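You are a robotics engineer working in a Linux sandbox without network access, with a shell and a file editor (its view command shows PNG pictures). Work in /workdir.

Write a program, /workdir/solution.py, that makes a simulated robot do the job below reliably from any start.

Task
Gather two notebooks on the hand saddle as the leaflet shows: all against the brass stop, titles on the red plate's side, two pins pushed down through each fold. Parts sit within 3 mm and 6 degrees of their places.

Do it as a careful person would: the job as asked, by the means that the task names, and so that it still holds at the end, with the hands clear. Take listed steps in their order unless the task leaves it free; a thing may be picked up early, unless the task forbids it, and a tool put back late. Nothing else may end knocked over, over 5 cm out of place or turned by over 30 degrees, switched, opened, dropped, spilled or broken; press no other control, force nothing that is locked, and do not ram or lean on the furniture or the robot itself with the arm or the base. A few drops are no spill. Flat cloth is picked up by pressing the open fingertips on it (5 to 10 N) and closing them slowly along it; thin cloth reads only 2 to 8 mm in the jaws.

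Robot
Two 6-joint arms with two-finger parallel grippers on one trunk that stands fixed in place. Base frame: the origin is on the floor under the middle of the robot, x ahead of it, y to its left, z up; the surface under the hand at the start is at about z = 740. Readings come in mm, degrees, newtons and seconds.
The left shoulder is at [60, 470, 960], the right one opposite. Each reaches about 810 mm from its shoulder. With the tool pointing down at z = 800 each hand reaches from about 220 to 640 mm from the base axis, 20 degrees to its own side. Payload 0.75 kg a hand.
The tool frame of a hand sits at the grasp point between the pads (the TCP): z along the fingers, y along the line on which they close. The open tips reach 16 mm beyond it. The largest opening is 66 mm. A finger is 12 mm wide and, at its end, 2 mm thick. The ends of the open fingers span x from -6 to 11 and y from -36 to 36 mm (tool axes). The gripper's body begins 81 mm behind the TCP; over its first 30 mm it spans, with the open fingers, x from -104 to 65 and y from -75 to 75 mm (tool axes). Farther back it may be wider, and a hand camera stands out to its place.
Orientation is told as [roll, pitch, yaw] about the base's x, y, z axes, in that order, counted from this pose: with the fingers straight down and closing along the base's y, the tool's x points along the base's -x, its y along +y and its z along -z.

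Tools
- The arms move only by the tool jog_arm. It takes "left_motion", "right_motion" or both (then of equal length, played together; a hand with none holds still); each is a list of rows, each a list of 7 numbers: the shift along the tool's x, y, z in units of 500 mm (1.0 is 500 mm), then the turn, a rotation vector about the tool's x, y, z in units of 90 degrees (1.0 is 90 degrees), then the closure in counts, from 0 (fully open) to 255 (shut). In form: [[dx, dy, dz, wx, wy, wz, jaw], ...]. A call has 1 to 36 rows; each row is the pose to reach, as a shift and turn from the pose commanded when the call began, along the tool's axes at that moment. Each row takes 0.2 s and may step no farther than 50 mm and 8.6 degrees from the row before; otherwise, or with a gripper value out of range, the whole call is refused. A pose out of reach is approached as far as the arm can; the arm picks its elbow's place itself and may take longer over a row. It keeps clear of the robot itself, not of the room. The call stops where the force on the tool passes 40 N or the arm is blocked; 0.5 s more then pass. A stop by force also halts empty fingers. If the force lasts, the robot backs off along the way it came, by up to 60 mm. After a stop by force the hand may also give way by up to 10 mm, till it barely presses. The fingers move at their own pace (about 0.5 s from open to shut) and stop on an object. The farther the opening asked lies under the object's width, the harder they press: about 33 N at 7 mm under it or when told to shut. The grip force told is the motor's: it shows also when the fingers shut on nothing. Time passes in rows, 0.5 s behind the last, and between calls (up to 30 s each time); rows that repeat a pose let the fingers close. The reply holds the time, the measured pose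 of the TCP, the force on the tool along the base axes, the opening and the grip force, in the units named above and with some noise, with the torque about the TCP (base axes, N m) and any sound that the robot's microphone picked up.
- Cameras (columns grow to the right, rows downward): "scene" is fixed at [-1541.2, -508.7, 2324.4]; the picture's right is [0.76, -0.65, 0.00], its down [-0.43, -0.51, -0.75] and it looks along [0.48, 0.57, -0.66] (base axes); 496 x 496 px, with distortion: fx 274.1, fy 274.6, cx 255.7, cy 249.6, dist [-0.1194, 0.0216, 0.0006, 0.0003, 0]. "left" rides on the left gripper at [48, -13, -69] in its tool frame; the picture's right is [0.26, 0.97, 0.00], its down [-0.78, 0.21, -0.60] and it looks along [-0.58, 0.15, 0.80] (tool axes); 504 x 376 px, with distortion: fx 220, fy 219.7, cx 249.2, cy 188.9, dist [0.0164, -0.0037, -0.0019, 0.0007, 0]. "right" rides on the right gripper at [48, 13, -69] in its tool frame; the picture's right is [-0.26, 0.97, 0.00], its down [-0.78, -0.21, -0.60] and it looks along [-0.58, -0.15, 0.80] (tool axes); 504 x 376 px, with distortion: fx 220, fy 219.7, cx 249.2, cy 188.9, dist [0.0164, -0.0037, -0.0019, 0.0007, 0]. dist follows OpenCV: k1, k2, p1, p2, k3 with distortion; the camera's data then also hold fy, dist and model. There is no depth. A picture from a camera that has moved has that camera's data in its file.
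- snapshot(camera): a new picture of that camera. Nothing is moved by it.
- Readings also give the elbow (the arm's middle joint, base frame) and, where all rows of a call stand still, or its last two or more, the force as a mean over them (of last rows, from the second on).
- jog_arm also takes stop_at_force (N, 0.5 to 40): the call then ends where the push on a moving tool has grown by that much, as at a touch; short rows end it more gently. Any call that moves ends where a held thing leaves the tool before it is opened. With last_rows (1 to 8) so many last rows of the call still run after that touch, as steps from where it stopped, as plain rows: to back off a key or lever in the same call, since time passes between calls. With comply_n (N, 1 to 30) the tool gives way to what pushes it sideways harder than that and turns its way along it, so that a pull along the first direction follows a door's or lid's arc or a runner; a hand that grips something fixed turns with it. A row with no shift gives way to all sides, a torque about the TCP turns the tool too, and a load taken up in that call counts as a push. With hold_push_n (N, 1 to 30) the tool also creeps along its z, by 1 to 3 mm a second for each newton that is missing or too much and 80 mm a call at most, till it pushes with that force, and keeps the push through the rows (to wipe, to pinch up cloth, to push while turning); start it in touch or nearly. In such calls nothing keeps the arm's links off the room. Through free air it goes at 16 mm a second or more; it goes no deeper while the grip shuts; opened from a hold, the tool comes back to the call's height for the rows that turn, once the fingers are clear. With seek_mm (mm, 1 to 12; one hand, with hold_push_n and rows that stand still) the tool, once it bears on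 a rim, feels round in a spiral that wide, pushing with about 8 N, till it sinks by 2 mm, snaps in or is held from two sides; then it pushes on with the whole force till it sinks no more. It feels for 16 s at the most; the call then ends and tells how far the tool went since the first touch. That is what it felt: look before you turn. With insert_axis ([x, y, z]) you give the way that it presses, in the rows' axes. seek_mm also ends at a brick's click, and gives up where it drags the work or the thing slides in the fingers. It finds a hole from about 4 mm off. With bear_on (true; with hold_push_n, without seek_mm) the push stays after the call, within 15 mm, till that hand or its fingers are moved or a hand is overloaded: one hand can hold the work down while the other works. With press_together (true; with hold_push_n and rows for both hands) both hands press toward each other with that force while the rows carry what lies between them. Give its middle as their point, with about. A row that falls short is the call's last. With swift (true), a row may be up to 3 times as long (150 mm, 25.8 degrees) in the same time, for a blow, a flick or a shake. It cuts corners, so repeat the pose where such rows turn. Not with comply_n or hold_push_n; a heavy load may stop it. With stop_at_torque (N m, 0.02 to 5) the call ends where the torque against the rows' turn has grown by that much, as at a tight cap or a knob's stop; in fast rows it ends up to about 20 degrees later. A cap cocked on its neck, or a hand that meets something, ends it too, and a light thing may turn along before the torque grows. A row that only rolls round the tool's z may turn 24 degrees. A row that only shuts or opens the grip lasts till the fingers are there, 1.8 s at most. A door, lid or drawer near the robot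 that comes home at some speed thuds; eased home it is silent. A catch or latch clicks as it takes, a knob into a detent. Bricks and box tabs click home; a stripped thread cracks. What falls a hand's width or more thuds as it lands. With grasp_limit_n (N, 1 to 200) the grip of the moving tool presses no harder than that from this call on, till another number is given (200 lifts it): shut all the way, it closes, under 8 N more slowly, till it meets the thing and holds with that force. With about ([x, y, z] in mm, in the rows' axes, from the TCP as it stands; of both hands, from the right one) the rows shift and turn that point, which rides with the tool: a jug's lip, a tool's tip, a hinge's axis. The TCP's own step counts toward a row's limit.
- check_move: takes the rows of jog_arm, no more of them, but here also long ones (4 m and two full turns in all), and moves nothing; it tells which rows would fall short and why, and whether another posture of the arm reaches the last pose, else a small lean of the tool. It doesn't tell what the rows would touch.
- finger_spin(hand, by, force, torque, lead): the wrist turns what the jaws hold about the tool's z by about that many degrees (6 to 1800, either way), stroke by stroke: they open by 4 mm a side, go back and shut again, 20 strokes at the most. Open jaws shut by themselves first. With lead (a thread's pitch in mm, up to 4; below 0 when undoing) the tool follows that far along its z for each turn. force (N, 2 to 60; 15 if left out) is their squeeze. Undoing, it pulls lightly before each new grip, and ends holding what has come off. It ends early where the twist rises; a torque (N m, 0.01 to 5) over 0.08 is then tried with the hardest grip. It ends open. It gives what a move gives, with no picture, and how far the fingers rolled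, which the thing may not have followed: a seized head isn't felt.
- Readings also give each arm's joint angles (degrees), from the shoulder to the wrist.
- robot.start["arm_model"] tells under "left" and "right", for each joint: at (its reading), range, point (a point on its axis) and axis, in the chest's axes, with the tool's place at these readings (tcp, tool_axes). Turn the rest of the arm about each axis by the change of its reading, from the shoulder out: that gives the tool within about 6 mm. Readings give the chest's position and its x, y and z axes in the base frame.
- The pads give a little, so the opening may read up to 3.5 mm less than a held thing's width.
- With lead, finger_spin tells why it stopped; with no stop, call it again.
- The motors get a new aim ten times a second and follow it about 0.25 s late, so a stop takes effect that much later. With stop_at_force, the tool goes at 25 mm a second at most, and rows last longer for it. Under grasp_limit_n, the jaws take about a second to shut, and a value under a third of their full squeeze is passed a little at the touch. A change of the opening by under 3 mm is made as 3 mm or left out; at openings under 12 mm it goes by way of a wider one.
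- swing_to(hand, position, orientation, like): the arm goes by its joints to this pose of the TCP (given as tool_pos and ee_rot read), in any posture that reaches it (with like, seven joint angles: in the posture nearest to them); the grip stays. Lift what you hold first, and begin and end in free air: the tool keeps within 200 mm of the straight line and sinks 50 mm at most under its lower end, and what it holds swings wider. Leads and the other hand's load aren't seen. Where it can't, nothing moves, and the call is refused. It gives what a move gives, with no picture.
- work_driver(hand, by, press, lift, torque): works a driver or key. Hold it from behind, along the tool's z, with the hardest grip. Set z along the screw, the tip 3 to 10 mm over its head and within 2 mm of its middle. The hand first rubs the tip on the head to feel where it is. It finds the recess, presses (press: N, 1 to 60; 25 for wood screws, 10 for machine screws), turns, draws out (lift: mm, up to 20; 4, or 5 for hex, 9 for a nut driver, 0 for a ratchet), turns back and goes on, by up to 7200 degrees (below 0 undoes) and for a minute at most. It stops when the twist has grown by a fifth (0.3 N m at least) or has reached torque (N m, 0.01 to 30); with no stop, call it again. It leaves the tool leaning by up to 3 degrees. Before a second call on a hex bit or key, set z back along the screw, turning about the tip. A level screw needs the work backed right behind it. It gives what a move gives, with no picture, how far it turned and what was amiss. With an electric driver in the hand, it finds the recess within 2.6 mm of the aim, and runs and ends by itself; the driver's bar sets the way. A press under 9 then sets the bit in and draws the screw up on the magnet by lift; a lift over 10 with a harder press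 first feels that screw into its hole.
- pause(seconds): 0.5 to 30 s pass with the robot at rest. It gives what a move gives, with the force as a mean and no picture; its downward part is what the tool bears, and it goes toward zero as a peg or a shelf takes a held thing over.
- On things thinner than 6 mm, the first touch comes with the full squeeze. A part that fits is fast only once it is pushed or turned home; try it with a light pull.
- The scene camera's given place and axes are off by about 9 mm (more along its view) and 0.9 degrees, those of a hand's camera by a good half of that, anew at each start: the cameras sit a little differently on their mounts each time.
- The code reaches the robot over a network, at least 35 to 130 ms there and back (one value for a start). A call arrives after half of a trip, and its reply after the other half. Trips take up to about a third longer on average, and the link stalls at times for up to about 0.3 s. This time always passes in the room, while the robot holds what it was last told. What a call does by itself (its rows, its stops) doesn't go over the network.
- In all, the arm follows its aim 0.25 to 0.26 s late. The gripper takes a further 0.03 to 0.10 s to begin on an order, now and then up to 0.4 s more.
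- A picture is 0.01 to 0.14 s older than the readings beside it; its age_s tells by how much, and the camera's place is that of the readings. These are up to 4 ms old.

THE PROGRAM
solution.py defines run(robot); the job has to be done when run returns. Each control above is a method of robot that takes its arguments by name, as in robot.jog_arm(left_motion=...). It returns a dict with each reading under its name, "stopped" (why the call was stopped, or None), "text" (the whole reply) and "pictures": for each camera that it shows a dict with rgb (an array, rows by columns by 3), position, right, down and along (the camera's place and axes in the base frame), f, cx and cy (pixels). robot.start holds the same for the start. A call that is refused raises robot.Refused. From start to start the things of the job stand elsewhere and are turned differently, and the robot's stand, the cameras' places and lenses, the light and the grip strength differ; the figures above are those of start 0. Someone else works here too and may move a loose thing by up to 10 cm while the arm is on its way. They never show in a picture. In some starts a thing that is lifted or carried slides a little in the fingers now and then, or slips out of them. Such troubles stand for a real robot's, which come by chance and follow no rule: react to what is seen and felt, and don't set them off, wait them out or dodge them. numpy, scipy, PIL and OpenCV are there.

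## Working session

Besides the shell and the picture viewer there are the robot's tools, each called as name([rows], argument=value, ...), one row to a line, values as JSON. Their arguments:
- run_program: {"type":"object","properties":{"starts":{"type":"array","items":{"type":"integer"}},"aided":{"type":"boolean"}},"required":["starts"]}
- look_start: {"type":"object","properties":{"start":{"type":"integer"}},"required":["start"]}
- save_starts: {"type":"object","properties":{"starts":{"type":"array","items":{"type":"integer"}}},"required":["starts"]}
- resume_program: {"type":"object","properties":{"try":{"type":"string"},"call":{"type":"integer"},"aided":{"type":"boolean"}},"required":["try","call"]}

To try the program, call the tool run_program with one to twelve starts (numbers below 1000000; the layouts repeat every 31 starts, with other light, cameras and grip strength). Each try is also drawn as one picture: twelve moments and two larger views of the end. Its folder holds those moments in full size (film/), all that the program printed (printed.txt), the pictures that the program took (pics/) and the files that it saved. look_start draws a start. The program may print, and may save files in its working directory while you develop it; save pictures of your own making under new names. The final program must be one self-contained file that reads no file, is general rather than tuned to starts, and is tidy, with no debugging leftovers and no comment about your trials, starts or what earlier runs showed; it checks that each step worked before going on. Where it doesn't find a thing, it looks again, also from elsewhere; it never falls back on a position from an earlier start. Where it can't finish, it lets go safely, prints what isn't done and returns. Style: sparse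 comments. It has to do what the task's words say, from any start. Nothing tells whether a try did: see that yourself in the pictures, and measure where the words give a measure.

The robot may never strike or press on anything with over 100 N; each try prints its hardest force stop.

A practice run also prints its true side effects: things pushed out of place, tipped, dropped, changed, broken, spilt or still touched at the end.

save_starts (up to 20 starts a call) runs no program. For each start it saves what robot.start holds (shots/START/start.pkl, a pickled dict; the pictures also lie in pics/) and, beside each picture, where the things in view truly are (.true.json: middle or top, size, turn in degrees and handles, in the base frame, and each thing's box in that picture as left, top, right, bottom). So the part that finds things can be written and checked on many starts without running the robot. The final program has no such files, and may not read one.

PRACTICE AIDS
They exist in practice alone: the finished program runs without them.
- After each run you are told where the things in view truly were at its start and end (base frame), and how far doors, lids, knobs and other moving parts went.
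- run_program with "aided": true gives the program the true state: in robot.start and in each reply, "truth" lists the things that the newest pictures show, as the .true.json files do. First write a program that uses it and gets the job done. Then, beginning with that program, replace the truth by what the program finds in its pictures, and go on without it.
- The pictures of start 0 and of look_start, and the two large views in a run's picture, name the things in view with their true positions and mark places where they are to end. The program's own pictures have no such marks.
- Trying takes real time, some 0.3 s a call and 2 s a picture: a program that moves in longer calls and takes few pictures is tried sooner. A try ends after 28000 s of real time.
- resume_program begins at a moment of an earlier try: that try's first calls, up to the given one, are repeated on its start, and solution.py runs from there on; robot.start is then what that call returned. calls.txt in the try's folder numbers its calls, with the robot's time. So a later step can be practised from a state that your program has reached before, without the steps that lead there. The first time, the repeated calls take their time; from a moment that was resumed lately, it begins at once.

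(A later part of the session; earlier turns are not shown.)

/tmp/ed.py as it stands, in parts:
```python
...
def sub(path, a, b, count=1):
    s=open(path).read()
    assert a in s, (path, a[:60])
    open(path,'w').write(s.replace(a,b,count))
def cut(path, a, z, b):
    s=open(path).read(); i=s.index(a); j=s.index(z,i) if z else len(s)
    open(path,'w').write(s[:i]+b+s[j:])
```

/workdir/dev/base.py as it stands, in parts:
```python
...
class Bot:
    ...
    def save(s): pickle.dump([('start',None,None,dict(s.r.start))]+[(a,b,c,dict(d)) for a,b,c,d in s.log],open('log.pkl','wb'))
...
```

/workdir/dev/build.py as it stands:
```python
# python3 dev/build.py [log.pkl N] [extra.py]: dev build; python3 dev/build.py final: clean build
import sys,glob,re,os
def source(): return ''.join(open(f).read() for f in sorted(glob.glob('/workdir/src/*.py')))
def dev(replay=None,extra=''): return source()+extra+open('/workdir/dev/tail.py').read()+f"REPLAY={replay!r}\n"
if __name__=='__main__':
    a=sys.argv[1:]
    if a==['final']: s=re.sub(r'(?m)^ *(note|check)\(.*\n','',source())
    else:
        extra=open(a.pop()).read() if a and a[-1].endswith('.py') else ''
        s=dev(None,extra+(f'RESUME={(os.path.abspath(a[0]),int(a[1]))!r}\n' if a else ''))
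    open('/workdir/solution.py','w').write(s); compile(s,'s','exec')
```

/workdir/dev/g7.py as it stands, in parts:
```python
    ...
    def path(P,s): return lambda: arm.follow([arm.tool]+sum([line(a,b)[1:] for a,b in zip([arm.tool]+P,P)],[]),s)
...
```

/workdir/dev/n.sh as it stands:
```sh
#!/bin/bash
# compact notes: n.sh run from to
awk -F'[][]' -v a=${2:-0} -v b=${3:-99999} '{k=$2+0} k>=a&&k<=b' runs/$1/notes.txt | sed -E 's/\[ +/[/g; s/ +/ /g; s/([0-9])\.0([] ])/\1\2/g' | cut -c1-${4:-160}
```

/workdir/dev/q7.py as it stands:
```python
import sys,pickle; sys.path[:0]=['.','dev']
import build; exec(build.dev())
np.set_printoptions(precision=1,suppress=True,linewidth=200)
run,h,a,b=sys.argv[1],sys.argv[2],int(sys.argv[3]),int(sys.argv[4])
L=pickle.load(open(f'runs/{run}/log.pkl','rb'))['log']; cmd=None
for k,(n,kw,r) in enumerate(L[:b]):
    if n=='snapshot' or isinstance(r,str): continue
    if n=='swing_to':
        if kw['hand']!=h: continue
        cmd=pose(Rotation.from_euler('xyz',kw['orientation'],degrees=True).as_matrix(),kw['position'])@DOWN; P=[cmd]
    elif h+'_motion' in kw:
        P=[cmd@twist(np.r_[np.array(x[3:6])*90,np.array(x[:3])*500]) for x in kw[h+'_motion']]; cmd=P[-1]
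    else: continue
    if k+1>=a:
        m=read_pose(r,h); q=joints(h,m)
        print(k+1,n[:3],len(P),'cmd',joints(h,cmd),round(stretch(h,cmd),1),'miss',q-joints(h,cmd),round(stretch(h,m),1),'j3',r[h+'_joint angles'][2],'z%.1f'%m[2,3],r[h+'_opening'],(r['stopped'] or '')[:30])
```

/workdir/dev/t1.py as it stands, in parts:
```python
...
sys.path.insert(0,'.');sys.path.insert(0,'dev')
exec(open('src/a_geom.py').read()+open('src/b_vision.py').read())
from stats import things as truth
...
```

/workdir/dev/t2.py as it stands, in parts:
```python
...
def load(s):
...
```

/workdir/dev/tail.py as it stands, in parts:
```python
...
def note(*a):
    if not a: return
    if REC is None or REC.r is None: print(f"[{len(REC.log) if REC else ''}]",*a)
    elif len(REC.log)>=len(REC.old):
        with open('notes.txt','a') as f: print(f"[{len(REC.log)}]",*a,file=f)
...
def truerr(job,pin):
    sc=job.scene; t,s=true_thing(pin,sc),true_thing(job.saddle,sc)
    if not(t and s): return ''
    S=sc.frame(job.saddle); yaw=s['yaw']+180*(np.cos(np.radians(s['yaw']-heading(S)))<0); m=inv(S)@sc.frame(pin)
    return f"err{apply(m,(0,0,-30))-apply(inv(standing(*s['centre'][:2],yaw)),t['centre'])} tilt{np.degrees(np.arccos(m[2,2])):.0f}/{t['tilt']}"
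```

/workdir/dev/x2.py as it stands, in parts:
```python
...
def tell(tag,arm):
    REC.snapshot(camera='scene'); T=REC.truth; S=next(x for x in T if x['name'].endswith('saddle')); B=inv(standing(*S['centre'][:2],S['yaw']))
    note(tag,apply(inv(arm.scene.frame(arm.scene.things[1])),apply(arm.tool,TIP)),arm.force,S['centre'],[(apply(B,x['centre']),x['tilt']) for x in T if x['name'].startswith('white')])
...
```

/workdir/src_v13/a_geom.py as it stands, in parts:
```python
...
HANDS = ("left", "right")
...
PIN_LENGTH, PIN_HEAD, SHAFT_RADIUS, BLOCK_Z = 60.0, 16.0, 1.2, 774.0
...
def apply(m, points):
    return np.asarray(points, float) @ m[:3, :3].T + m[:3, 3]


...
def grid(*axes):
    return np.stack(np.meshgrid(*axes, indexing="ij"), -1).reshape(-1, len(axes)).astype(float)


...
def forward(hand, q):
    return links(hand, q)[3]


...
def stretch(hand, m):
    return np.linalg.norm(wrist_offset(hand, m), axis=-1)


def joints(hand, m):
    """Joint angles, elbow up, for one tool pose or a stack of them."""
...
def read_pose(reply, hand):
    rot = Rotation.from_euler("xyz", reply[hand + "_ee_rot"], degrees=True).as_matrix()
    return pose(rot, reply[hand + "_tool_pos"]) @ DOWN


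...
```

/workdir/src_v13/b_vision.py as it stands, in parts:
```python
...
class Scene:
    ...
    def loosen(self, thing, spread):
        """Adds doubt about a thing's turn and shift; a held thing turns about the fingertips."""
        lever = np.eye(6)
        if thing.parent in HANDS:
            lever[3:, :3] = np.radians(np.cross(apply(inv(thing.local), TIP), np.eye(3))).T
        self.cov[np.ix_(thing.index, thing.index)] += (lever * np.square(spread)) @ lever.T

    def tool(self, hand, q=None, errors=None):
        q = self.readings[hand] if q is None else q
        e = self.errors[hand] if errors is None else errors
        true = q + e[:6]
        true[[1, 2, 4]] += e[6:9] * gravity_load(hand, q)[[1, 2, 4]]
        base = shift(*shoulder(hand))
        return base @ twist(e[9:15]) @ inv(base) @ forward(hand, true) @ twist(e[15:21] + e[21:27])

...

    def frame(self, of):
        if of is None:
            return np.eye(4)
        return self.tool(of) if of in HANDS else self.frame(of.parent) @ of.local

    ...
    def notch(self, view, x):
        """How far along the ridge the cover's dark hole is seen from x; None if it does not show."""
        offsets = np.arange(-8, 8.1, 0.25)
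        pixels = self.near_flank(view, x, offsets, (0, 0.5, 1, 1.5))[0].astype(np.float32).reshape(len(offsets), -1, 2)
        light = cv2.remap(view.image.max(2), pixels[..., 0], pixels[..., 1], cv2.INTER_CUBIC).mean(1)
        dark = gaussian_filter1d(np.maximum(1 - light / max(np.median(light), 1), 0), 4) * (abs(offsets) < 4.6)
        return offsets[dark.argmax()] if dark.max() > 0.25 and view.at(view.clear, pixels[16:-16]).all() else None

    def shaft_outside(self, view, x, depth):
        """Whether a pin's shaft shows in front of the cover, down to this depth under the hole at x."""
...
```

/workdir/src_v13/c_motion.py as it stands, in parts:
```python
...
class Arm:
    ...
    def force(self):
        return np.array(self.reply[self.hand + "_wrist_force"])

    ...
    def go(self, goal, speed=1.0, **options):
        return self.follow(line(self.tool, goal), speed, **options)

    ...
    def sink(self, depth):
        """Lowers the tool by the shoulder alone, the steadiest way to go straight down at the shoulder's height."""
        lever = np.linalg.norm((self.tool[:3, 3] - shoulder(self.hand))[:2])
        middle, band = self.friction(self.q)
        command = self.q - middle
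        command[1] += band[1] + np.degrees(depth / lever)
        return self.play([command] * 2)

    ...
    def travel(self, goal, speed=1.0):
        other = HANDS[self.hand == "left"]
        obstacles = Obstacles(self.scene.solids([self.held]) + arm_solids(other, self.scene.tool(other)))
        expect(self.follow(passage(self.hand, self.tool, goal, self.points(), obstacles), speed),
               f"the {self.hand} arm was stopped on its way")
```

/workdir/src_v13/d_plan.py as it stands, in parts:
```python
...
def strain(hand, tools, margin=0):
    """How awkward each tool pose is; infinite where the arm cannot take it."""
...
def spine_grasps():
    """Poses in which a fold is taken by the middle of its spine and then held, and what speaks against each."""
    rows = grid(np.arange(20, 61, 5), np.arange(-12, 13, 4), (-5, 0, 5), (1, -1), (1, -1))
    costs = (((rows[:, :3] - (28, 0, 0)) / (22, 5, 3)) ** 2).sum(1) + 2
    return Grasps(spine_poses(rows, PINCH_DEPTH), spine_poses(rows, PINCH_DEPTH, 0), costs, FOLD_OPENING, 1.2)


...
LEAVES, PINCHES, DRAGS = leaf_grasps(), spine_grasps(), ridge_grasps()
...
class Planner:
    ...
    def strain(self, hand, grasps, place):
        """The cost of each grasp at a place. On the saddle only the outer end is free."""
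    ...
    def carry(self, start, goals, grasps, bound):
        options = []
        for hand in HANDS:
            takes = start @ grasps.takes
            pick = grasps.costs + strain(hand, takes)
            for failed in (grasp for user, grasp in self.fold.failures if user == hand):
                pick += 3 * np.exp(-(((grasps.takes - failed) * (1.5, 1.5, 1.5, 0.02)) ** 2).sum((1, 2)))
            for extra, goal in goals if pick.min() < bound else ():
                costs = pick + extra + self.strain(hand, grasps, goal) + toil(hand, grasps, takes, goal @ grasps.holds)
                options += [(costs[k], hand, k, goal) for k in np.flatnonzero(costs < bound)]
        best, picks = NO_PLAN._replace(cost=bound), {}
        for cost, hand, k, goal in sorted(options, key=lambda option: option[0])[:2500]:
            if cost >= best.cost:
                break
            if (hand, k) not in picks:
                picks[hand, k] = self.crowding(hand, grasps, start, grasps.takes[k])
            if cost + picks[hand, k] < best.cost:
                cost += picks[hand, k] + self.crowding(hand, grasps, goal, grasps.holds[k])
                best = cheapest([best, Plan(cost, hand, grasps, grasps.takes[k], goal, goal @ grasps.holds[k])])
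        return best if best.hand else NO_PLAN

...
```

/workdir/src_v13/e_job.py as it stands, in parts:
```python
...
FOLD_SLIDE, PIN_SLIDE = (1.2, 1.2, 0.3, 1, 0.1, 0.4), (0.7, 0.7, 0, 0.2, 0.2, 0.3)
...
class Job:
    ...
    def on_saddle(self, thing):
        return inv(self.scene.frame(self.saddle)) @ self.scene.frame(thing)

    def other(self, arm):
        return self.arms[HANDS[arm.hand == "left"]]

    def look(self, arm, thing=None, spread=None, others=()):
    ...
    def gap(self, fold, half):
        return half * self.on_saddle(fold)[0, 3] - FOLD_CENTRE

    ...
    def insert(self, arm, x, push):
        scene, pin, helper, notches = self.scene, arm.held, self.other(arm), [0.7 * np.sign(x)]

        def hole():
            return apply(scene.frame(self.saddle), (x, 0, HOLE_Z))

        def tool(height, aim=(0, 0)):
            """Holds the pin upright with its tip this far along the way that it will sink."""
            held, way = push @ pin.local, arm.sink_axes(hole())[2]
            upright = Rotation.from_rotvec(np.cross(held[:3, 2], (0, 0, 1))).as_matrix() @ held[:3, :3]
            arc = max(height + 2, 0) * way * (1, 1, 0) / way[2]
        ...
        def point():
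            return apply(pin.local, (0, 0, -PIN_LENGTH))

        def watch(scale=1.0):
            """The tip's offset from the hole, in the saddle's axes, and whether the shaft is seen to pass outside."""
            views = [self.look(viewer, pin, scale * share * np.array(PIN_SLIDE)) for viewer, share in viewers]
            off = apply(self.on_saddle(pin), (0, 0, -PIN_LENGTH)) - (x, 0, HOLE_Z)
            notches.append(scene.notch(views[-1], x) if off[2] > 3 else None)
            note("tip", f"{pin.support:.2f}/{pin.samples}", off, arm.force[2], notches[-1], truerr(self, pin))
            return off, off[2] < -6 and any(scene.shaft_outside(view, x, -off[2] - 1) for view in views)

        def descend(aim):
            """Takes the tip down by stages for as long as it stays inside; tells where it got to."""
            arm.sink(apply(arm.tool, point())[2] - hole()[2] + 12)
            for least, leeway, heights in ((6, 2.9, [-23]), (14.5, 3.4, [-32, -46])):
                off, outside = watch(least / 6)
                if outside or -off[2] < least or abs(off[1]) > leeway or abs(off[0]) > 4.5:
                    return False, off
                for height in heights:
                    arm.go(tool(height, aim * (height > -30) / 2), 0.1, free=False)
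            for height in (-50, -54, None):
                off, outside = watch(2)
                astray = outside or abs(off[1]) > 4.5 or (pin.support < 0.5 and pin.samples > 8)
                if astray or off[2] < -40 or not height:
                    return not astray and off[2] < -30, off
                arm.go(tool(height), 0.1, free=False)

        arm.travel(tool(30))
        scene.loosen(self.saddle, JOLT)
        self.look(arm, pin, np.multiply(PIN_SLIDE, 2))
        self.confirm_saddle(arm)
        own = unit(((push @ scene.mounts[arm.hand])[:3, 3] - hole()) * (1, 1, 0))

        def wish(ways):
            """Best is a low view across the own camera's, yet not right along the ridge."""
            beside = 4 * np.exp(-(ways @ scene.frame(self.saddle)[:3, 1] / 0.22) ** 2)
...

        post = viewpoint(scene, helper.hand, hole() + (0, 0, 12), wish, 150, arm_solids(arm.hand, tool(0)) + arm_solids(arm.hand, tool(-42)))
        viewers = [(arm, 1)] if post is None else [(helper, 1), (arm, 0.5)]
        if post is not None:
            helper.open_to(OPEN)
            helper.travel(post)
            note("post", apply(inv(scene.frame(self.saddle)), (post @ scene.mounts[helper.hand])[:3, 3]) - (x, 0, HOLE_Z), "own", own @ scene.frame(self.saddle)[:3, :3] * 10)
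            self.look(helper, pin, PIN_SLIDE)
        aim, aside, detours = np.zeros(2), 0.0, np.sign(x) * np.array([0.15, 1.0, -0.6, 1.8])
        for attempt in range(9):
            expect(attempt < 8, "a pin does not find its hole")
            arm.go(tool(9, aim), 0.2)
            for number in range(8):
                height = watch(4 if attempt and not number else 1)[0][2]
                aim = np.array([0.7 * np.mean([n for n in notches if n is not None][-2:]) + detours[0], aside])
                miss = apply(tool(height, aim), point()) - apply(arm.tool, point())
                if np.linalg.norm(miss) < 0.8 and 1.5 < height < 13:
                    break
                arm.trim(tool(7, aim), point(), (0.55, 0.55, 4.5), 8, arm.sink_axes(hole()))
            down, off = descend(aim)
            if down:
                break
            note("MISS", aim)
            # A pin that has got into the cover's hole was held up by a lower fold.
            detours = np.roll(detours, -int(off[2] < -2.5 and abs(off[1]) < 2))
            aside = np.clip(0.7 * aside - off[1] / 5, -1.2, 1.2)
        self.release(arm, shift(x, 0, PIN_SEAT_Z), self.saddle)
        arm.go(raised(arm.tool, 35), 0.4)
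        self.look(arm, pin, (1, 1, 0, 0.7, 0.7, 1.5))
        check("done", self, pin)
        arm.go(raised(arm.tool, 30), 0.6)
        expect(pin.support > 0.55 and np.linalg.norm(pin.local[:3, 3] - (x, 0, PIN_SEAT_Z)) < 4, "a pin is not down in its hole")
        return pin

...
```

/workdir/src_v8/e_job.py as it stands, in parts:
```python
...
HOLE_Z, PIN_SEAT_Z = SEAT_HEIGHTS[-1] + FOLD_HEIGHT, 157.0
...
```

```bash
cd /workdir && cat > /tmp/e2.py <<'EOF'
import sys; sys.path.insert(0,'dev')
from ed import *
p='src/d_plan.py'
sub(p,"rows = grid(np.arange(20, 61, 5), np.arange(-12, 13, 4), (-5, 0, 5), (1, -1), (1, -1))","rows = grid(np.arange(20, 61, 5), np.arange(-20, 21, 4), (-5, 0, 5), (1, -1), (1, -1))")
sub(p,"(22, 5, 3)) ** 2).sum(1) + 2","(22, 6, 3)) ** 2).sum(1) + 2")
sub(p,"pick = grasps.costs + strain(hand, takes)","pick = grasps.costs + strain(hand, takes, self.scene.shortfall(hand) + 4 * (grasps is PINCHES))")
sub('src/b_vision.py','''    def frame(self, of):''','''    def shortfall(self, hand):
        """By how much the outstretched arm reaches less far than its readings tell."""
        q = np.array([15.0, 56, 40, 0, 75, 0])
        return stretch(hand, forward(hand, q)) - stretch(hand, self.tool(hand, q))

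    def frame(self, of):''')
p='src/e_job.py'
sub(p,'''            """The tip's offset from the hole, in the saddle's axes, and whether the shaft is seen to pass outside."""
            views = [self.look(viewer, pin, scale * share * np.array(PIN_SLIDE)) for viewer, share in viewers]
            off = apply(self.on_saddle(pin), (0, 0, -PIN_LENGTH)) - (x, 0, HOLE_Z)
            notches.append(scene.notch(views[-1], x) if off[2] > 3 else None)
            note("tip", f"{pin.support:.2f}/{pin.samples}", off, arm.force[2], notches[-1], truerr(self, pin))
            return off, off[2] < -6 and any(scene.shaft_outside(view, x, -off[2] - 1) for view in views)
''','''            """Tells whether the pin is lost from sight or its shaft is seen to pass outside the cover."""
            views, evidence = [], 4
            for viewer, share in viewers:
                views.append(self.look(viewer, pin, scale * share * np.array(PIN_SLIDE)))
                evidence += (pin.support - 0.5) * pin.samples
            notches.append(scene.notch(views[-1], x) if depth() < -3 else None)
            note("tip", f"{pin.support:.2f}/{pin.samples}", offset(), arm.force[2], notches[-1], truerr(self, pin), round(evidence))
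            return evidence < 0 or (depth() > 6 and any(scene.shaft_outside(view, x, depth() - 1) for view in views))
''')
sub(p,'''        def watch(scale=1.0):''','''        def offset():
            """The tip's place from the hole, in the saddle's axes."""
            return apply(self.on_saddle(pin), (0, 0, -PIN_LENGTH)) - (x, 0, HOLE_Z)

        def depth():
            return -offset()[2]

        def watch(scale=1.0):''')
cut(p,'''        def descend(aim):''','''        arm.travel(tool(30))''','''        def inside(least, leeway):
            return not watch(min(least / 6, 2)) and depth() > least and (np.abs(offset()[:2]) < (6, leeway)).all()

        def descend(aim):
            """Takes the tip through the folds and, bearing toward the stop, into the saddle; tells whether it is down."""
            arm.sink(12 - depth())
            if not inside(6, 2.9):
                return False
            arm.go(tool(-23, aim / 2), 0.1, free=False)
            if not inside(14.5, 3.4):
                return False
            for inward in np.arange(0.5, 4, 1.5):
                if depth() < 20.5:
                    arm.go(tool(-27 - inward, (-np.sign(x) * inward, 0)), 0.1, free=False)
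                    note("inward", inward, offset(), arm.force[2])
            if depth() < 20.5:
                return False
            for height in (-46, -50, -54):
                arm.go(tool(height), 0.1, free=False)
                if not inside(14.5, 4.5):
                    return False
                if depth() > 40:
                    break
            return depth() > 30

''')
sub(p,'''                height = watch(4 if attempt and not number else 1)[0][2]
                aim =''','''                watch(4 if attempt and not number else 1)
                aim =''')
sub(p,'''miss = apply(tool(height, aim), point()) - apply(arm.tool, point())
                if np.linalg.norm(miss) < 0.8 and 1.5 < height < 13:''','''miss = apply(tool(-depth(), aim), point()) - apply(arm.tool, point())
                if np.linalg.norm(miss) < 0.8 and 1.5 < -depth() < 13:''')
sub(p,'''            down, off = descend(aim)
            if down:
                break
            note("MISS", aim)
            # A pin that has got into the cover's hole was held up by a lower fold.
            detours = np.roll(detours, -int(off[2] < -2.5 and abs(off[1]) < 2))
            aside = np.clip(0.7 * aside - off[1] / 5, -1.2, 1.2)
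''','''            if descend(aim):
                break
            note("MISS", aim)
            # A pin that has got into the cover's hole was held up by a lower fold.
            detours = np.roll(detours, -int(depth() > 2.5 and abs(offset()[1]) < 2))
            aside = np.clip(0.7 * aside - offset()[1] / 5, -1.2, 1.2)
            scene.loosen(cover, (0, 0, 0, 2, 0, 0))
''')
sub(p,'''        scene, pin, helper, notches = self.scene, arm.held, self.other(arm), [0.7 * np.sign(x)]
''','''        scene, pin, helper, half = self.scene, arm.held, self.other(arm), int(np.sign(x))
        cover, notches = self.stacks[half][-1], []
''')
sub(p,'''np.zeros(2), 0.0, np.sign(x) * np.array([0.15, 1.0, -0.6, 1.8])''','''np.zeros(2), 0.0, half * np.array([0.15, 1.0, -0.6, 1.8])''')
sub(p,'''                aim = np.array([0.7 * np.mean([n for n in notches if n is not None][-2:]) + detours[0], aside])''',
'''                shifted = half * max(self.gap(cover, half), 0.7)
                seen = [notch for notch in notches if notch is not None and abs(notch - shifted) < 2.6]
                aim = np.array([0.7 * np.mean(([shifted] + seen)[-2:]) + detours[0], aside])''')
sub(p,"(-np.sign(x) * inward, 0)","(-half * inward, 0)")
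EOF
python3 /tmp/e2.py && python3 dev/build.py runs/051_start138/log.pkl 274 && sed -n '/def insert/,/def fasten/p' src/e_job.py; cat dev/tail.py | sed -n 1,137p
```

```text
    def insert(self, arm, x, push):
        scene, pin, helper, half = self.scene, arm.held, self.other(arm), int(np.sign(x))
        cover, notches = self.stacks[half][-1], []

        def hole():
            return apply(scene.frame(self.saddle), (x, 0, HOLE_Z))

        def tool(height, aim=(0, 0)):
            """Holds the pin upright with its tip this far along the way that it will sink."""
            held, way = push @ pin.local, arm.sink_axes(hole())[2]
            upright = Rotation.from_rotvec(np.cross(held[:3, 2], (0, 0, 1))).as_matrix() @ held[:3, :3]
            arc = max(height + 2, 0) * way * (1, 1, 0) / way[2]
            aside = scene.frame(self.saddle)[:3, :2] @ aim
            return pose(upright, hole() + aside + arc + (0, 0, PIN_LENGTH + height)) @ inv(pin.local)

        def point():
            return apply(pin.local, (0, 0, -PIN_LENGTH))

        def offset():
            """The tip's place from the hole, in the saddle's axes."""
            return apply(self.on_saddle(pin), (0, 0, -PIN_LENGTH)) - (x, 0, HOLE_Z)

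        def depth():
            return -offset()[2]

        def watch(scale=1.0):
            """Tells whether the pin is lost from sight or its shaft is seen to pass outside the cover."""
            views, evidence = [], 4
            for viewer, share in viewers:
                views.append(self.look(viewer, pin, scale * share * np.array(PIN_SLIDE)))
                evidence += (pin.support - 0.5) * pin.samples
            notches.append(scene.notch(views[-1], x) if depth() < -3 else None)
            note("tip", f"{pin.support:.2f}/{pin.samples}", offset(), arm.force[2], notches[-1], truerr(self, pin), round(evidence))
            return evidence < 0 or (depth() > 6 and any(scene.shaft_outside(view, x, depth() - 1) for view in views))

        def inside(least, leeway):
            return not watch(min(least / 6, 2)) and depth() > least and (np.abs(offset()[:2]) < (6, leeway)).all()

        def descend(aim):
            """Takes the tip through the folds and, bearing toward the stop, into the saddle; tells whether it is down."""
            arm.sink(12 - depth())
            if not inside(6, 2.9):
                return False
            arm.go(tool(-23, aim / 2), 0.1, free=False)
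            if not inside(14.5, 3.4):
                return False
            for inward in np.arange(0.5, 4, 1.5):
                if depth() < 20.5:
                    arm.go(tool(-27 - inward, (-half * inward, 0)), 0.1, free=False)
                    note("inward", inward, offset(), arm.force[2])
            if depth() < 20.5:
                return False
            for height in (-46, -50, -54):
                arm.go(tool(height), 0.1, free=False)
                if not inside(14.5, 4.5):
                    return False
                if depth() > 40:
                    break
            return depth() > 30

        arm.travel(tool(30))
        scene.loosen(self.saddle, JOLT)
        self.look(arm, pin, np.multiply(PIN_SLIDE, 2))
        self.confirm_saddle(arm)
        own = unit(((push @ scene.mounts[arm.hand])[:3, 3] - hole()) * (1, 1, 0))

        def wish(ways):
            """Best is a low view across the own camera's, yet not right along the ridge."""
            beside = 4 * np.exp(-(ways @ scene.frame(self.saddle)[:3, 1] / 0.22) ** 2)
            return beside + 2 / np.maximum(1 - (unit(ways[:, :2]) @ own[:2]) ** 2, 0.01) + (np.maximum(ways[:, 2] - 0.5, 0) / 0.25) ** 2

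        post = viewpoint(scene, helper.hand, hole() + (0, 0, 12), wish, 150, arm_solids(arm.hand, tool(0)) + arm_solids(arm.hand, tool(-42)))
        viewers = [(arm, 1)] if post is None else [(helper, 1), (arm, 0.5)]
        if post is not None:
            helper.open_to(OPEN)
            helper.travel(post)
            note("post", apply(inv(scene.frame(self.saddle)), (post @ scene.mounts[helper.hand])[:3, 3]) - (x, 0, HOLE_Z), "own", own @ scene.frame(self.saddle)[:3, :3] * 10)
            self.look(helper, pin, PIN_SLIDE)
        aim, aside, detours = np.zeros(2), 0.0, half * np.array([0.15, 1.0, -0.6, 1.8])
        for attempt in range(9):
            expect(attempt < 8, "a pin does not find its hole")
            arm.go(tool(9, aim), 0.2)
            for number in range(8):
                watch(4 if attempt and not number else 1)
                shifted = half * max(self.gap(cover, half), 0.7)
                seen = [notch for notch in notches if notch is not None and abs(notch - shifted) < 2.6]
                aim = np.array([0.7 * np.mean(([shifted] + seen)[-2:]) + detours[0], aside])
                miss = apply(tool(-depth(), aim), point()) - apply(arm.tool, point())
                if np.linalg.norm(miss) < 0.8 and 1.5 < -depth() < 13:
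                    break
                arm.trim(tool(7, aim), point(), (0.55, 0.55, 4.5), 8, arm.sink_axes(hole()))
            if descend(aim):
                break
            note("MISS", aim)
            # A pin that has got into the cover's hole was held up by a lower fold.
            detours = np.roll(detours, -int(depth() > 2.5 and abs(offset()[1]) < 2))
            aside = np.clip(0.7 * aside - offset()[1] / 5, -1.2, 1.2)
            scene.loosen(cover, (0, 0, 0, 2, 0, 0))
        self.release(arm, shift(x, 0, PIN_SEAT_Z), self.saddle)
        arm.go(raised(arm.tool, 35), 0.4)
        self.look(arm, pin, (1, 1, 0, 0.7, 0.7, 1.5))
        check("done", self, pin)
        arm.go(raised(arm.tool, 30), 0.6)
        expect(pin.support > 0.55 and np.linalg.norm(pin.local[:3, 3] - (x, 0, PIN_SEAT_Z)) < 4, "a pin is not down in its hole")
        return pin

    def fasten(self):

# ---- dev harness
import pickle, os, sys, traceback, time
np.set_printoptions(suppress=True,precision=1,linewidth=200,floatmode='fixed')
REC=None
np.set_printoptions(legacy='1.25')
def odd(job,thing):
    o=[f'{t.colour}{t.support:.2f}/{t.samples}' for t in job.scene.things if t is not thing and t.tracked and t.parent not in HANDS and t.samples>=20 and t.support<.45]
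    return ['odd']+o if o else []
def note(*a):
    if not a: return
    if REC is None or REC.r is None: print(f"[{len(REC.log) if REC else ''}]",*a)
    elif len(REC.log)>=len(REC.old):
        with open('notes.txt','a') as f: print(f"[{len(REC.log)}]",*a,file=f)
def describe(g):
    if g is None: return ''
    z=-g[:3,2]; return f"along{np.degrees(np.arcsin(z[0])):.0f} across{np.degrees(np.arctan2(z[1],z[2])):.0f} off{apply(g,TIP)[0]:.0f} cam{np.sign(g[0,0]):+.0f}"
def true_thing(thing,sc):
    c=apply(sc.frame(thing),(0,0,{'saddle':72,'pin':-30,'board':5}.get(thing.kind,43)))
    L=[x for x in REC.truth if x['name'].endswith(thing.kind) and (thing.kind in('saddle','board') or thing.colour in x['name'])]
    return min(L,key=lambda x:np.linalg.norm(x['centre']-c)) if L else None
def check(tag,job,thing):
    sc=job.scene; S=sc.frame(job.saddle); m=inv(S)@sc.frame(thing); k={'pin':-30}.get(thing.kind,43)
    o=f"{tag} {thing.colour} sup{thing.support:.2f}/{thing.samples} S{job.saddle.support:.2f}/{job.saddle.samples} est{apply(m,(0,0,k))} rpy{(Rotation.from_matrix(m[:3,:3]).as_euler('xyz',degrees=True)+90)%180-90}"
    t,s=true_thing(thing,sc),true_thing(job.saddle,sc)
    if t and s:
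        yaw=s['yaw']+180*(np.cos(np.radians(s['yaw']-heading(S)))<0)
        o+=f" true{apply(inv(standing(*s['centre'][:2],yaw)),t['centre'])} y{(t['yaw']-yaw+90)%180-90:.0f} t{t['tilt']}"
    if t and thing.parent in HANDS: o+=f" hand{apply(inv(sc.tool(thing.parent)),t['centre'])}"
    for h in HANDS:
        if job.arms[h].held: o+=f" F{job.arms[h].force} o{job.arms[h].opening}"
    note(o)
    if HOOK: HOOK(tag,job,thing)
HOOK=globals().get('HOOK')
def verdict(T):
    S=[x for x in T if x['name'].endswith('saddle')]
    if not S: return 'no saddle'
    B=inv(standing(*S[0]['centre'][:2],S[0]['yaw'])); good=0; bad=[]
    for x in T:
        c=apply(B,x['centre']); n=x['name']; dy=(x.get('yaw',0)-S[0]['yaw']+180)%360-180
        if n.endswith('register pin'): e=min(np.linalg.norm(c-(a,0,127)) for a in(-109,-39,39,109)); a=x['tilt']
        elif 'folded' in n:
            z=dict(white=84,yellow=88,blue=92).get(n.split()[0],96); xs=dict(teal=[-74],purple=[74]).get(n.split()[0],[-74,74])
            e=min(np.linalg.norm(c-(a,0,z)) for a in xs); a=max(x['tilt'],abs(dy if z==96 else (dy+90)%180-90))
        else: continue
        if e<2.4 and a<5: good+=1
        else: bad.append(f"{n.split()[0]}{c.round().astype(int)}a{a:.0f}")
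    return f"GOOD {good} bad {' '.join(bad[:4])}"
def _pack(r):
    r=dict(r)
    if r.get('pictures'): r['pictures']={k:dict(v,rgb=cv2.imencode('.png',np.asarray(v['rgb']))[1]) for k,v in r['pictures'].items()}
    return r
def _unpack(r):
    r=dict(r)
    if r.get('pictures'): r['pictures']={k:dict(v,rgb=cv2.imdecode(v['rgb'],1)) for k,v in r['pictures'].items()}
    return r
class EndOfLog(BaseException): pass
class Recorder:
    def __init__(s,robot,old=None,n=None):
        s.r=robot; s.log=[]; s.old=old['log'][:n] if old else []; s.truth=[]
        s.start=_unpack(old['start']) if old else robot.start
        s.Refused=robot.Refused if robot else type('Refused',(Exception,),{})
    def __getattr__(s,name):
        def call(**kw):
            def is_trim(n,kw):
                r=kw.get('left_motion') or kw.get('right_motion'); return n=='jog_arm' and len(r) in(2,4) and np.allclose(r[0],r[1])
            def key(n,kw):
                r=kw.get('left_motion') or kw.get('right_motion')
                return (n,kw.get('camera')) if not r else ('left_motion' in kw,is_trim(n,kw),r[0][6],'grasp_limit_n' in kw)
            k=len(s.log); j=k
            while j<len(s.old) and key(*s.old[j][:2])!=key(name,kw) and s.old[j][0]!='snapshot' and not(is_trim(name,kw)): j+=1
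            if j<len(s.old) and key(*s.old[j][:2])==key(name,kw) or j==len(s.old): s.log+=s.old[k:j]; k=j
            if k<len(s.old) and name=='jog_arm' and key(*s.old[k][:2])!=key(name,kw):
                return [e[2] for e in s.log if e[0]!='snapshot' and not isinstance(e[2],str)][-1]
            if k<len(s.old):
                if s.old[k][0]!=name: print('DIVERGED at',k,s.old[k][0],name); raise EndOfLog
                s.log.append(s.old[k]); r=s.old[k][2]
                if isinstance(r,str): raise s.Refused(r)
                r=_unpack(r)
            else:
                if s.r is None: raise EndOfLog
                try: r=getattr(s.r,name)(**kw)
                except s.Refused as e: s.log.append((name,kw,str(e))); note('REFUSED',name,e); raise
                s.log.append((name,kw,_pack(r)))
            if r.get('stopped'): note('STOPPED',r['stopped'])
            if r.get('truth') and name=='snapshot':
                t=r['truth']; s.truth=t['things'] if isinstance(t,dict) else t
            return r
        return call
_follow=Arm.follow
def _fo(self,*a,**k):
    if REC.old and len(REC.log)>=len(REC.old) and not getattr(self,'live',0):
        self.live=1; self.bias=np.zeros(6); self.settle()
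    return _follow(self,*a,**k)
Arm.follow=_fo
STATES={}
def get_state(job):
    sc=job.scene; T=sc.things; ix=lambda t:T.index(t) if isinstance(t,Thing) else t
    return copy.deepcopy(dict(scene={k:v for k,v in vars(sc).items() if k!='things'},things=[{k:ix(v) for k,v in vars(t).items() if k!='shape'} for t in T],
        arms={h:{k:ix(v) for k,v in vars(a).items() if k not in('robot','scene','reply')} for h,a in job.arms.items()},stacks={h:[ix(t) for t in s] for h,s in job.stacks.items()},pins=[ix(t) for t in job.pins],
        rest={k:getattr(job,k) for k in('holes','rounds','levels','pin_lean')}))
def set_state(job,s):
    sc=job.scene; T=sc.things; ob=lambda i:T[i] if isinstance(i,int) else i
    vars(sc).update(s['scene']); vars(job).update(s['rest'])
    for t,d in zip(T,s['things']): vars(t).update(d); t.parent=ob(t.parent)
    for h,d in s['arms'].items(): a=job.arms[h]; vars(a).update(d); a.held=ob(a.held); a.reply=REC.start
    job.stacks={h:[T[i] for i in v] for h,v in s['stacks'].items()}; job.pins=[T[i] for i in s['pins']]
def _keep(f):
    def g(job,*a):
        STATES.setdefault(len(REC.log),get_state(job)); return f(job,*a)
    return g
Job.gather,Job.fasten=_keep(Job.gather),_keep(Job.fasten)
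RESUME=globals().get('RESUME')
def resume(robot):
    log,n=RESUME; old=pickle.load(open(log,'rb')); s=old['states'][n] if 'states' in old else pickle.load(open(log+'.states','rb'))[n]
    REC.start=_unpack(old['start']); REC.log=old['log'][:n]; REC.truth=[]
    init=Job.__init__
    def i2(job,r): init(job,r); set_state(job,s)
    Job.__init__=i2
    def work(job):
        if hasattr(job,'assemble'): return job.assemble()
        while job.holes: job.persist(job.fasten)
    Job.work=work
_run=run
def run(robot):
    global REC
    REC=Recorder(robot,*((pickle.load(open(REPLAY[0],'rb')),REPLAY[1]) if REPLAY else ()))
    t0=time.process_time()
    if RESUME: resume(robot)
    try: _run(REC)
    except EndOfLog: pass
    except Exception as e:
        note(traceback.format_exc()); print('EXC',len(REC.log),repr(e))
    finally:
        if robot and 'truth' in robot.start: REC.old=[]; REC.snapshot(camera='scene'); print(verdict(REC.truth))
        note('cpu',round(time.process_time()-t0))
        if robot: pickle.dump(dict(start=_pack(REC.start),log=REC.log,states=STATES),open('log.pkl','wb'))
```

resume_program(try="runs/051_start138", call=274, aided=true)

```text
start 138: the program ran to its end; ended at 760 s after 206 calls; force stops 0; side effects: none; picture: runs/052_start138/film.png
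truly, at the start (base frame, mm): gathering saddle middle [646.0, 137.0, 824.0], turned -96.0 degrees; white folded section middle [456.0, 427.0, 795.0], turned -91.0 degrees; white folded section middle [674.0, -274.0, 795.0], turned -49.0 degrees; yellow folded section middle [451.0, -43.0, 795.0], turned -91.0 degrees; yellow folded section middle [679.0, 430.0, 795.0], turned -95.0 degrees; blue folded section middle [561.0, 396.0, 795.0], turned -91.0 degrees; blue folded section middle [431.0, -268.0, 795.0], turned 121.0 degrees; teal folded cover middle [450.0, 235.0, 795.0], turned -71.0 degrees; purple folded cover middle [555.0, -184.0, 795.0], turned -91.0 degrees; red register pin middle [432.0, 131.0, 782.0], turned -91.0 degrees; red register pin middle [432.0, 81.0, 782.0], turned -91.0 degrees; red register pin middle [487.0, 130.0, 782.0], turned -91.0 degrees; red register pin middle [487.0, 80.0, 782.0], turned -91.0 degrees; gathering board middle [558.0, 106.0, 757.0], turned -91.0 degrees
truly, at the end (base frame, mm): gathering saddle middle [648.0, 136.0, 824.0], turned -95.0 degrees; white folded section middle [654.0, 211.0, 836.0], turned -95.0 degrees; white folded section middle [641.0, 62.0, 836.0], turned 85.0 degrees; yellow folded section middle [451.0, -43.0, 795.0], turned -91.0 degrees; yellow folded section middle [709.0, 431.0, 788.0], turned -95.0 degrees; blue folded section middle [561.0, 396.0, 795.0], turned -91.0 degrees; blue folded section middle [431.0, -268.0, 795.0], turned 121.0 degrees; teal folded cover middle [450.0, 235.0, 795.0], turned -71.0 degrees; purple folded cover middle [555.0, -184.0, 795.0], turned -91.0 degrees; red register pin middle [432.0, 131.0, 782.0], turned -90.0 degrees; red register pin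 middle [432.0, 81.0, 782.0], turned -90.0 degrees; red register pin middle [487.0, 130.0, 782.0], turned -90.0 degrees; red register pin middle [487.0, 80.0, 782.0], turned -90.0 degrees
truly, parts that move: brown mailer right inner wall turns from 90 (shut) to 0 (open) degrees: -0 at the start, -0 to -0 on the way, -0 at the end
Not done, as the yellow section cannot be reached. Still to place: yellow section, yellow section, blue section, blue section, teal cover, purple cover, red pin, red pin, red pin, red pin
GOOD 2 bad yellow[ 195 -181   43]a4 yellow[-299   35   36]a11 blue[-251 -109   43]a4 blue[ 421 -181   43]a36
```

```bash
cd /workdir && dev/n.sh 052_start138 274 420 140 | head -60; python3 dev/q7.py 052_start138 left 275 310 | cut -c1-150
```

```text
[274] plan yellow section -1 left 13.2 False SPINE along20 across16 off-5 cam+1 [-0.1 -0 -135.2 -330.7 -21.5 -0.1]
[276] pick yellow sup1.00/35 S0.76/59 est[-296.1 5.2 43.7] rpy[0.1 -0.2 -0] true[-295.6 5.3 43] y0 t0
[278] pick yellow sup0.93/43 S0.95/55 est[-296.1 5 43.9] rpy[0 -0.2 0.1] true[-295.6 5.3 43] y0 t0
[280] pick yellow sup1.00/52 S0.87/47 est[-296.3 5 44.3] rpy[-0 -0.2 -0.1] true[-295.6 5.3 43] y0 t0
[285] pinch 0 -3.4:7.3
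[287] pick yellow sup1.00/53 S0.83/23 est[-296.8 8.8 44.5] rpy[-0 -0.1 -0.3] true[-295.9 9.2 43] y-1 t0
[292] pinch 0.6 3.5:0.7
[294] pick yellow sup1.00/49 S0.86/28 est[-296.9 12.8 44.5] rpy[0 -0.1 -0.7] true[-295.3 13.3 43] y-1 t0
[299] pinch 0.5 1.0:3.0
[301] pick yellow sup1.00/52 S0.56/9 est[-296.8 16.9 44.5] rpy[-0 -0.2 -1.1] true[-295.7 18.3 43] y-2 t0
[306] pinch -0.1 3.2:0.3
[308] pick yellow sup0.98/50 S0.88/8 est[-297.1 18.1 44.4] rpy[-0.1 -0.1 -1.8] true[-295.8 19.3 43] y-2 t0
[312] pinch -0.1 0.8:3.0
[314] pick yellow sup1.00/51 S1.00/3 est[-297.4 20.5 44.5] rpy[-0.1 -0 -1.7] true[-296 21.3 43] y-2 t0
[319] pinch -0.5 -0.3:4.3
[320] STOPPED stopped in row 5 (left hand): the held thing left the tool; the commanded pose is now the measured one
[321] lifted 0.0
[323] pick yellow sup0.88/50 S0.00/0 est[-297.9 26.3 44.4] rpy[-0.5 0.9 0.1] true[-299.2 35.1 36] y0 t11
[328] pinch -0.5 -2.2:0.0
[330] pick yellow sup0.85/52 S0.00/0 est[-297.9 26.1 44] rpy[-0.9 1.1 0] true[-299.2 35.1 36] y0 t11
[335] pinch -3.3 -5.3:0.0
[337] pick yellow sup0.92/53 S0.00/0 est[-297.8 25.9 43.7] rpy[-1.2 1.1 -0] true[-299.2 35.1 36] y0 t11
[342] pinch -6 2.6:0.3
[344] pick yellow sup0.86/51 S0.00/0 est[-297.5 26.5 43.7] rpy[-0.5 1 -0.1] true[-299.2 35.1 36] y0 t11
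[349] pinch -6 -7.9:0.0
[351] pick yellow sup0.93/54 S0.00/0 est[-297.1 26.3 43.1] rpy[-0.8 0.7 -0.1] true[-299.2 35.1 36] y0 t11
[353] pinch -6 0.1:0.0
[355] pick yellow sup0.87/53 S0.00/0 est[-296.6 26.3 43.1] rpy[-0.8 0.3 -0.2] true[-299.2 35.1 36] y0 t11
[360] pinch -6 -7.8:0.0
[362] pick yellow sup0.89/54 S0.00/0 est[-296.6 26.3 43] rpy[-0.9 0.3 -0.1] true[-299.2 35.1 36] y0 t11
[367] pinch -6 -5.4:0.0
[369] pick yellow sup0.89/53 S0.00/0 est[-296.3 26.3 43] rpy[-0.9 0 -0] true[-299.2 35.1 36] y0 t11
[374] pinch -6 -3.8:0.7
[376] pick yellow sup0.92/52 S0.00/0 est[-296 26.3 43] rpy[-0.8 -0.1 -0.1] true[-299.2 35.1 36] y0 t11
[381] pinch -6 -11.4:0.0
[383] pick yellow sup0.85/47 S0.00/0 est[-295.9 26.1 42.3] rpy[-1.1 0 0] true[-299.2 35.1 36] y0 t11
[388] pinch -6 -4.9:0.0
[390] pick yellow sup0.88/51 S0.00/0 est[-295.3 26.5 42.3] rpy[-0.8 -0.2 -0] true[-299.2 35.1 36] y0 t11
[395] pinch -6 -4.2:0.0
[397] pick yellow sup0.91/54 S0.00/0 est[-295.1 26.6 42.4] rpy[-0.6 -0.2 -0.1] true[-299.2 35.1 36] y0 t11
[402] pinch -6 -6.3:0.0
[403] TROUBLE the fingers find no hold on the yellow section
275 jog 31 cmd [  -2.9   53.2   34.1   22.0   80.7 -106.3] 593.9 miss [-0.1  1.1 -1.1 -0.4  0.9  0.4] 595.0 j3 0.0 z919.1 36.0 
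277 jog 7 cmd [  -2.5   51.1   41.9   22.7   73.2 -109.2] 584.3 miss [-0.0  2.2  0.6 -0.2 -0.3  0.2] 583.4 j3 0.0 z880.1 36.0 
279 jog 6 cmd [  -2.9   54.5   44.8   23.3   69.5 -110.7] 580.1 miss [ 0.4 -0.2  1.0 -0.4 -0.4 -0.0] 578.5 j3 0.0 z851.9 36.0 
281 jog 4 cmd [  -2.7   53.5   44.2   23.2   70.1 -110.8] 581.0 miss [ 0.1  1.0  0.6 -0.3  0.2 -0.0] 580.2 j3 0.0 z855.6 36.0 
282 jog 4 cmd [  -2.8   53.6   43.9   23.1   70.3 -110.7] 581.3 miss [-0.0  1.6 -0.5 -0.2  0.8  0.1] 582.1 j3 0.0 z854.9 36.0 
283 jog 4 cmd [  -2.8   54.2   42.9   23.1   71.2 -110.6] 582.9 miss [ 0.0  2.3 -1.7 -0.5  1.3  0.5] 585.3 j3 0.0 z853.6 36.0 
284 jog 4 cmd [  -2.7   55.0   41.0   22.9   72.7 -110.1] 585.6 miss [ 0.0  2.5 -0.8 -0.3  0.9  0.5] 586.6 j3 0.0 z848.2 36.0 
285 jog 7 cmd [  -2.7   55.0   41.0   22.9   72.7 -110.1] 585.6 miss [ 0.0  2.2  0.1 -0.1  0.1  0.2] 585.4 j3 0.0 z846.8 7.3 
286 jog 3 cmd [  -2.7   55.0   41.0   22.9   72.7 -110.1] 585.6 miss [ 0.1  2.1  0.1 -0.3 -0.0  0.2] 585.4 j3 0.0 z847.0 16.2 
288 jog 4 cmd [  -2.9   55.6   39.6   23.0   72.9 -110.0] 587.4 miss [-0.0  1.6 -0.5 -0.4  0.6 -0.0] 588.0 j3 0.0 z857.6 16.2 
289 jog 4 cmd [  -2.8   56.0   39.0   23.0   73.4 -110.1] 588.2 miss [-0.0  1.4  0.5 -0.2 -0.1  0.0] 587.5 j3 0.0 z853.3 16.2 
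290 jog 4 cmd [  -2.8   55.8   39.4   23.1   73.2 -110.1] 587.7 miss [ 0.0  1.6  0.1 -0.4  0.1  0.1] 587.5 j3 0.0 z852.7 16.2 
291 jog 4 cmd [  -2.8   55.9   39.3   23.0   73.2 -110.1] 587.8 miss [-0.0  1.5  0.2 -0.1  0.3 -0.0] 587.6 j3 0.0 z853.6 16.2 
292 jog 7 cmd [  -2.8   55.9   39.3   23.0   73.2 -110.1] 587.8 miss [-0.0  1.4  0.3 -0.1  0.1 -0.0] 587.4 j3 0.0 z854.0 0.7 
293 jog 3 cmd [  -2.8   55.9   39.3   23.0   73.2 -110.1] 587.8 miss [-0.0  1.5 -0.3 -0.1  0.6  0.1] 588.2 j3 0.0 z856.7 16.5 
295 jog 4 cmd [  -2.9   56.9   37.4   23.3   73.6 -110.0] 590.1 miss [ 0.0  1.9 -0.7 -0.4  0.8  0.4] 590.9 j3 0.0 z853.4 16.5 
296 jog 4 cmd [  -2.9   57.2   36.9   23.1   74.1 -109.8] 590.8 miss [ 0.0  1.7 -0.1 -0.3  0.3  0.0] 590.9 j3 0.0 z852.9 16.5 
297 jog 4 cmd [  -2.9   57.3   36.8   23.1   74.1 -109.9] 590.8 miss [ 0.0  1.7 -1.2 -0.3  1.0  0.3] 592.2 j3 0.0 z858.5 16.5 
298 jog 4 cmd [  -2.9   57.7   36.1   23.0   74.7 -109.7] 591.7 miss [ 0.0  2.6 -1.5 -0.4  1.1  0.3] 593.3 j3 0.0 z849.8 16.5 
299 jog 7 cmd [  -2.9   57.7   36.1   23.0   74.7 -109.7] 591.7 miss [-0.0  2.6 -1.8 -0.2  1.2  0.1] 593.7 j3 0.0 z851.6 3.0 
300 jog 3 cmd [  -2.9   57.7   36.1   23.0   74.7 -109.7] 591.7 miss [-0.1  2.6 -1.3 -0.2  0.8  0.2] 593.1 j3 0.0 z848.8 15.8 
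302 jog 4 cmd [  -2.9   59.0   33.6   23.4   75.4 -109.7] 594.3 miss [-0.0  1.3 -0.6 -0.4  0.7  0.0] 594.9 j3 0.0 z858.9 15.8 
303 jog 4 cmd [  -2.9   58.9   33.8   23.1   75.3 -109.9] 594.1 miss [-0.1  1.5 -0.1 -0.2  0.5 -0.1] 594.2 j3 0.0 z853.2 15.8 
304 jog 4 cmd [  -2.8   58.7   34.2   23.2   75.0 -110.0] 593.7 miss [-0.1  1.7  0.4 -0.3 -0.0 -0.2] 593.2 j3 0.0 z848.5 15.8 
305 jog 4 cmd [  -2.9   58.7   34.3   23.4   74.9 -110.1] 593.7 miss [-0.1  1.7 -0.6 -0.2  0.9  0.1] 594.2 j3 0.0 z853.6 15.8 
306 jog 7 cmd [  -2.9   58.7   34.3   23.4   74.9 -110.1] 593.7 miss [-0.1  1.6 -0.3 -0.1  0.3 -0.1] 593.9 j3 0.0 z853.8 0.3 
307 jog 3 cmd [  -2.9   58.7   34.3   23.4   74.9 -110.1] 593.7 miss [-0.1  1.6 -0.2 -0.1  0.3 -0.1] 593.9 j3 0.0 z853.9 16.2 
309 jog 4 cmd [  -2.9   59.2   33.4   23.5   75.2 -110.2] 594.5 miss [-0.0  1.1  0.6 -0.3  0.2  0.0] 593.9 j3 0.0 z853.6 16.2 
310 jog 4 cmd [  -2.9   58.7   34.5   23.3   74.5 -110.3] 593.4 miss [ 0.1  1.5  0.7 -0.3 -0.1 -0.0] 592.7 j3 0.0 z848.2 16.2 
```

```bash
cd /workdir && cat > dev/g13.py <<'EOF'
import sys,pickle,glob; sys.path[:0]=['.','dev']
import build; exec(build.dev())
R=[]
for f in sorted(glob.glob('runs/047*/log.pkl')+glob.glob('runs/05*/log.pkl')):
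    L=pickle.load(open(f,'rb'))['log']; last=None
    for k,(n,kw,r) in enumerate(L):
        if n=='snapshot' or isinstance(r,str): continue
        for h in HANDS:
            if last is None: continue
            rows=kw.get(h+'_motion')
            still=rows is not None and np.abs(np.array(rows)[:,:6]).max()<1e-6
            idle=rows is None and kw.get('hand')!=h
            if (still and r[h+'_opening']>10 and last[h+'_opening']>=0) or idle:
                a,b=read_pose(last,h),read_pose(r,h); R.append((idle,stretch(h,b),np.linalg.norm(b[:3,3]-a[:3,3]),abs(joints(h,b)-joints(h,a))[2],joints(h,b)[1]))
        last=r
R=np.array(R); np.save('/tmp/wander.npy',R)
for idle in (0,1):
  for lo,hi in zip([400,500,540,560,570,575,580,584,588,592,596],[500,540,560,570,575,580,584,588,592,596,610]):
    x=R[(R[:,0]==idle)&(R[:,1]>=lo)&(R[:,1]<hi)]
    if len(x): print(idle,lo,hi,len(x),np.percentile(x[:,2],[50,75,90]).round(2).tolist(),np.percentile(x[:,3],[50,75,90]).round(2).tolist())
EOF
OMP_NUM_THREADS=1 timeout 500 python3 dev/g13.py
```

```text
0 400 500 180 [0.71, 1.48, 2.83] [0.04, 0.09, 0.16]
0 500 540 102 [1.46, 3.59, 5.12] [0.08, 0.24, 0.44]
0 540 560 83 [1.98, 3.71, 5.74] [0.1, 0.24, 0.53]
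0 560 570 61 [1.4, 4.01, 7.35] [0.13, 0.22, 0.3]
0 570 575 43 [1.61, 3.51, 5.87] [0.1, 0.13, 0.38]
0 575 580 50 [3.94, 5.77, 9.04] [0.22, 0.47, 0.83]
0 580 584 47 [3.65, 7.3, 12.34] [0.23, 0.39, 0.59]
0 584 588 43 [2.03, 7.4, 12.99] [0.18, 0.48, 0.8]
0 588 592 36 [0.77, 3.12, 7.09] [0.08, 0.27, 0.51]
0 592 596 53 [0.41, 1.59, 3.94] [0.14, 0.28, 0.53]
0 596 610 26 [0.57, 3.14, 5.51] [0.25, 0.92, 1.84]
1 400 500 7307 [0.1, 0.14, 0.32] [0.01, 0.02, 0.06]
1 500 540 1275 [0.0, 0.14, 0.24] [0.0, 0.02, 0.06]
1 540 560 234 [0.14, 0.22, 0.44] [0.03, 0.06, 0.12]
1 560 570 104 [0.14, 0.34, 0.62] [0.03, 0.1, 0.21]
1 570 575 49 [0.17, 0.37, 0.67] [0.05, 0.12, 0.28]
1 575 580 24 [0.2, 0.37, 0.69] [0.04, 0.13, 0.23]
1 580 584 7 [0.17, 0.4, 0.61] [0.1, 0.22, 0.29]
1 584 588 5 [0.36, 0.76, 1.69] [0.21, 0.24, 0.7]
1 588 592 6 [0.35, 0.64, 0.77] [0.05, 0.09, 0.36]
1 592 596 2 [0.27, 0.32, 0.35] [0.26, 0.3, 0.32]
1 596 610 2 [0.49, 0.55, 0.59] [0.1, 0.13, 0.15]
```

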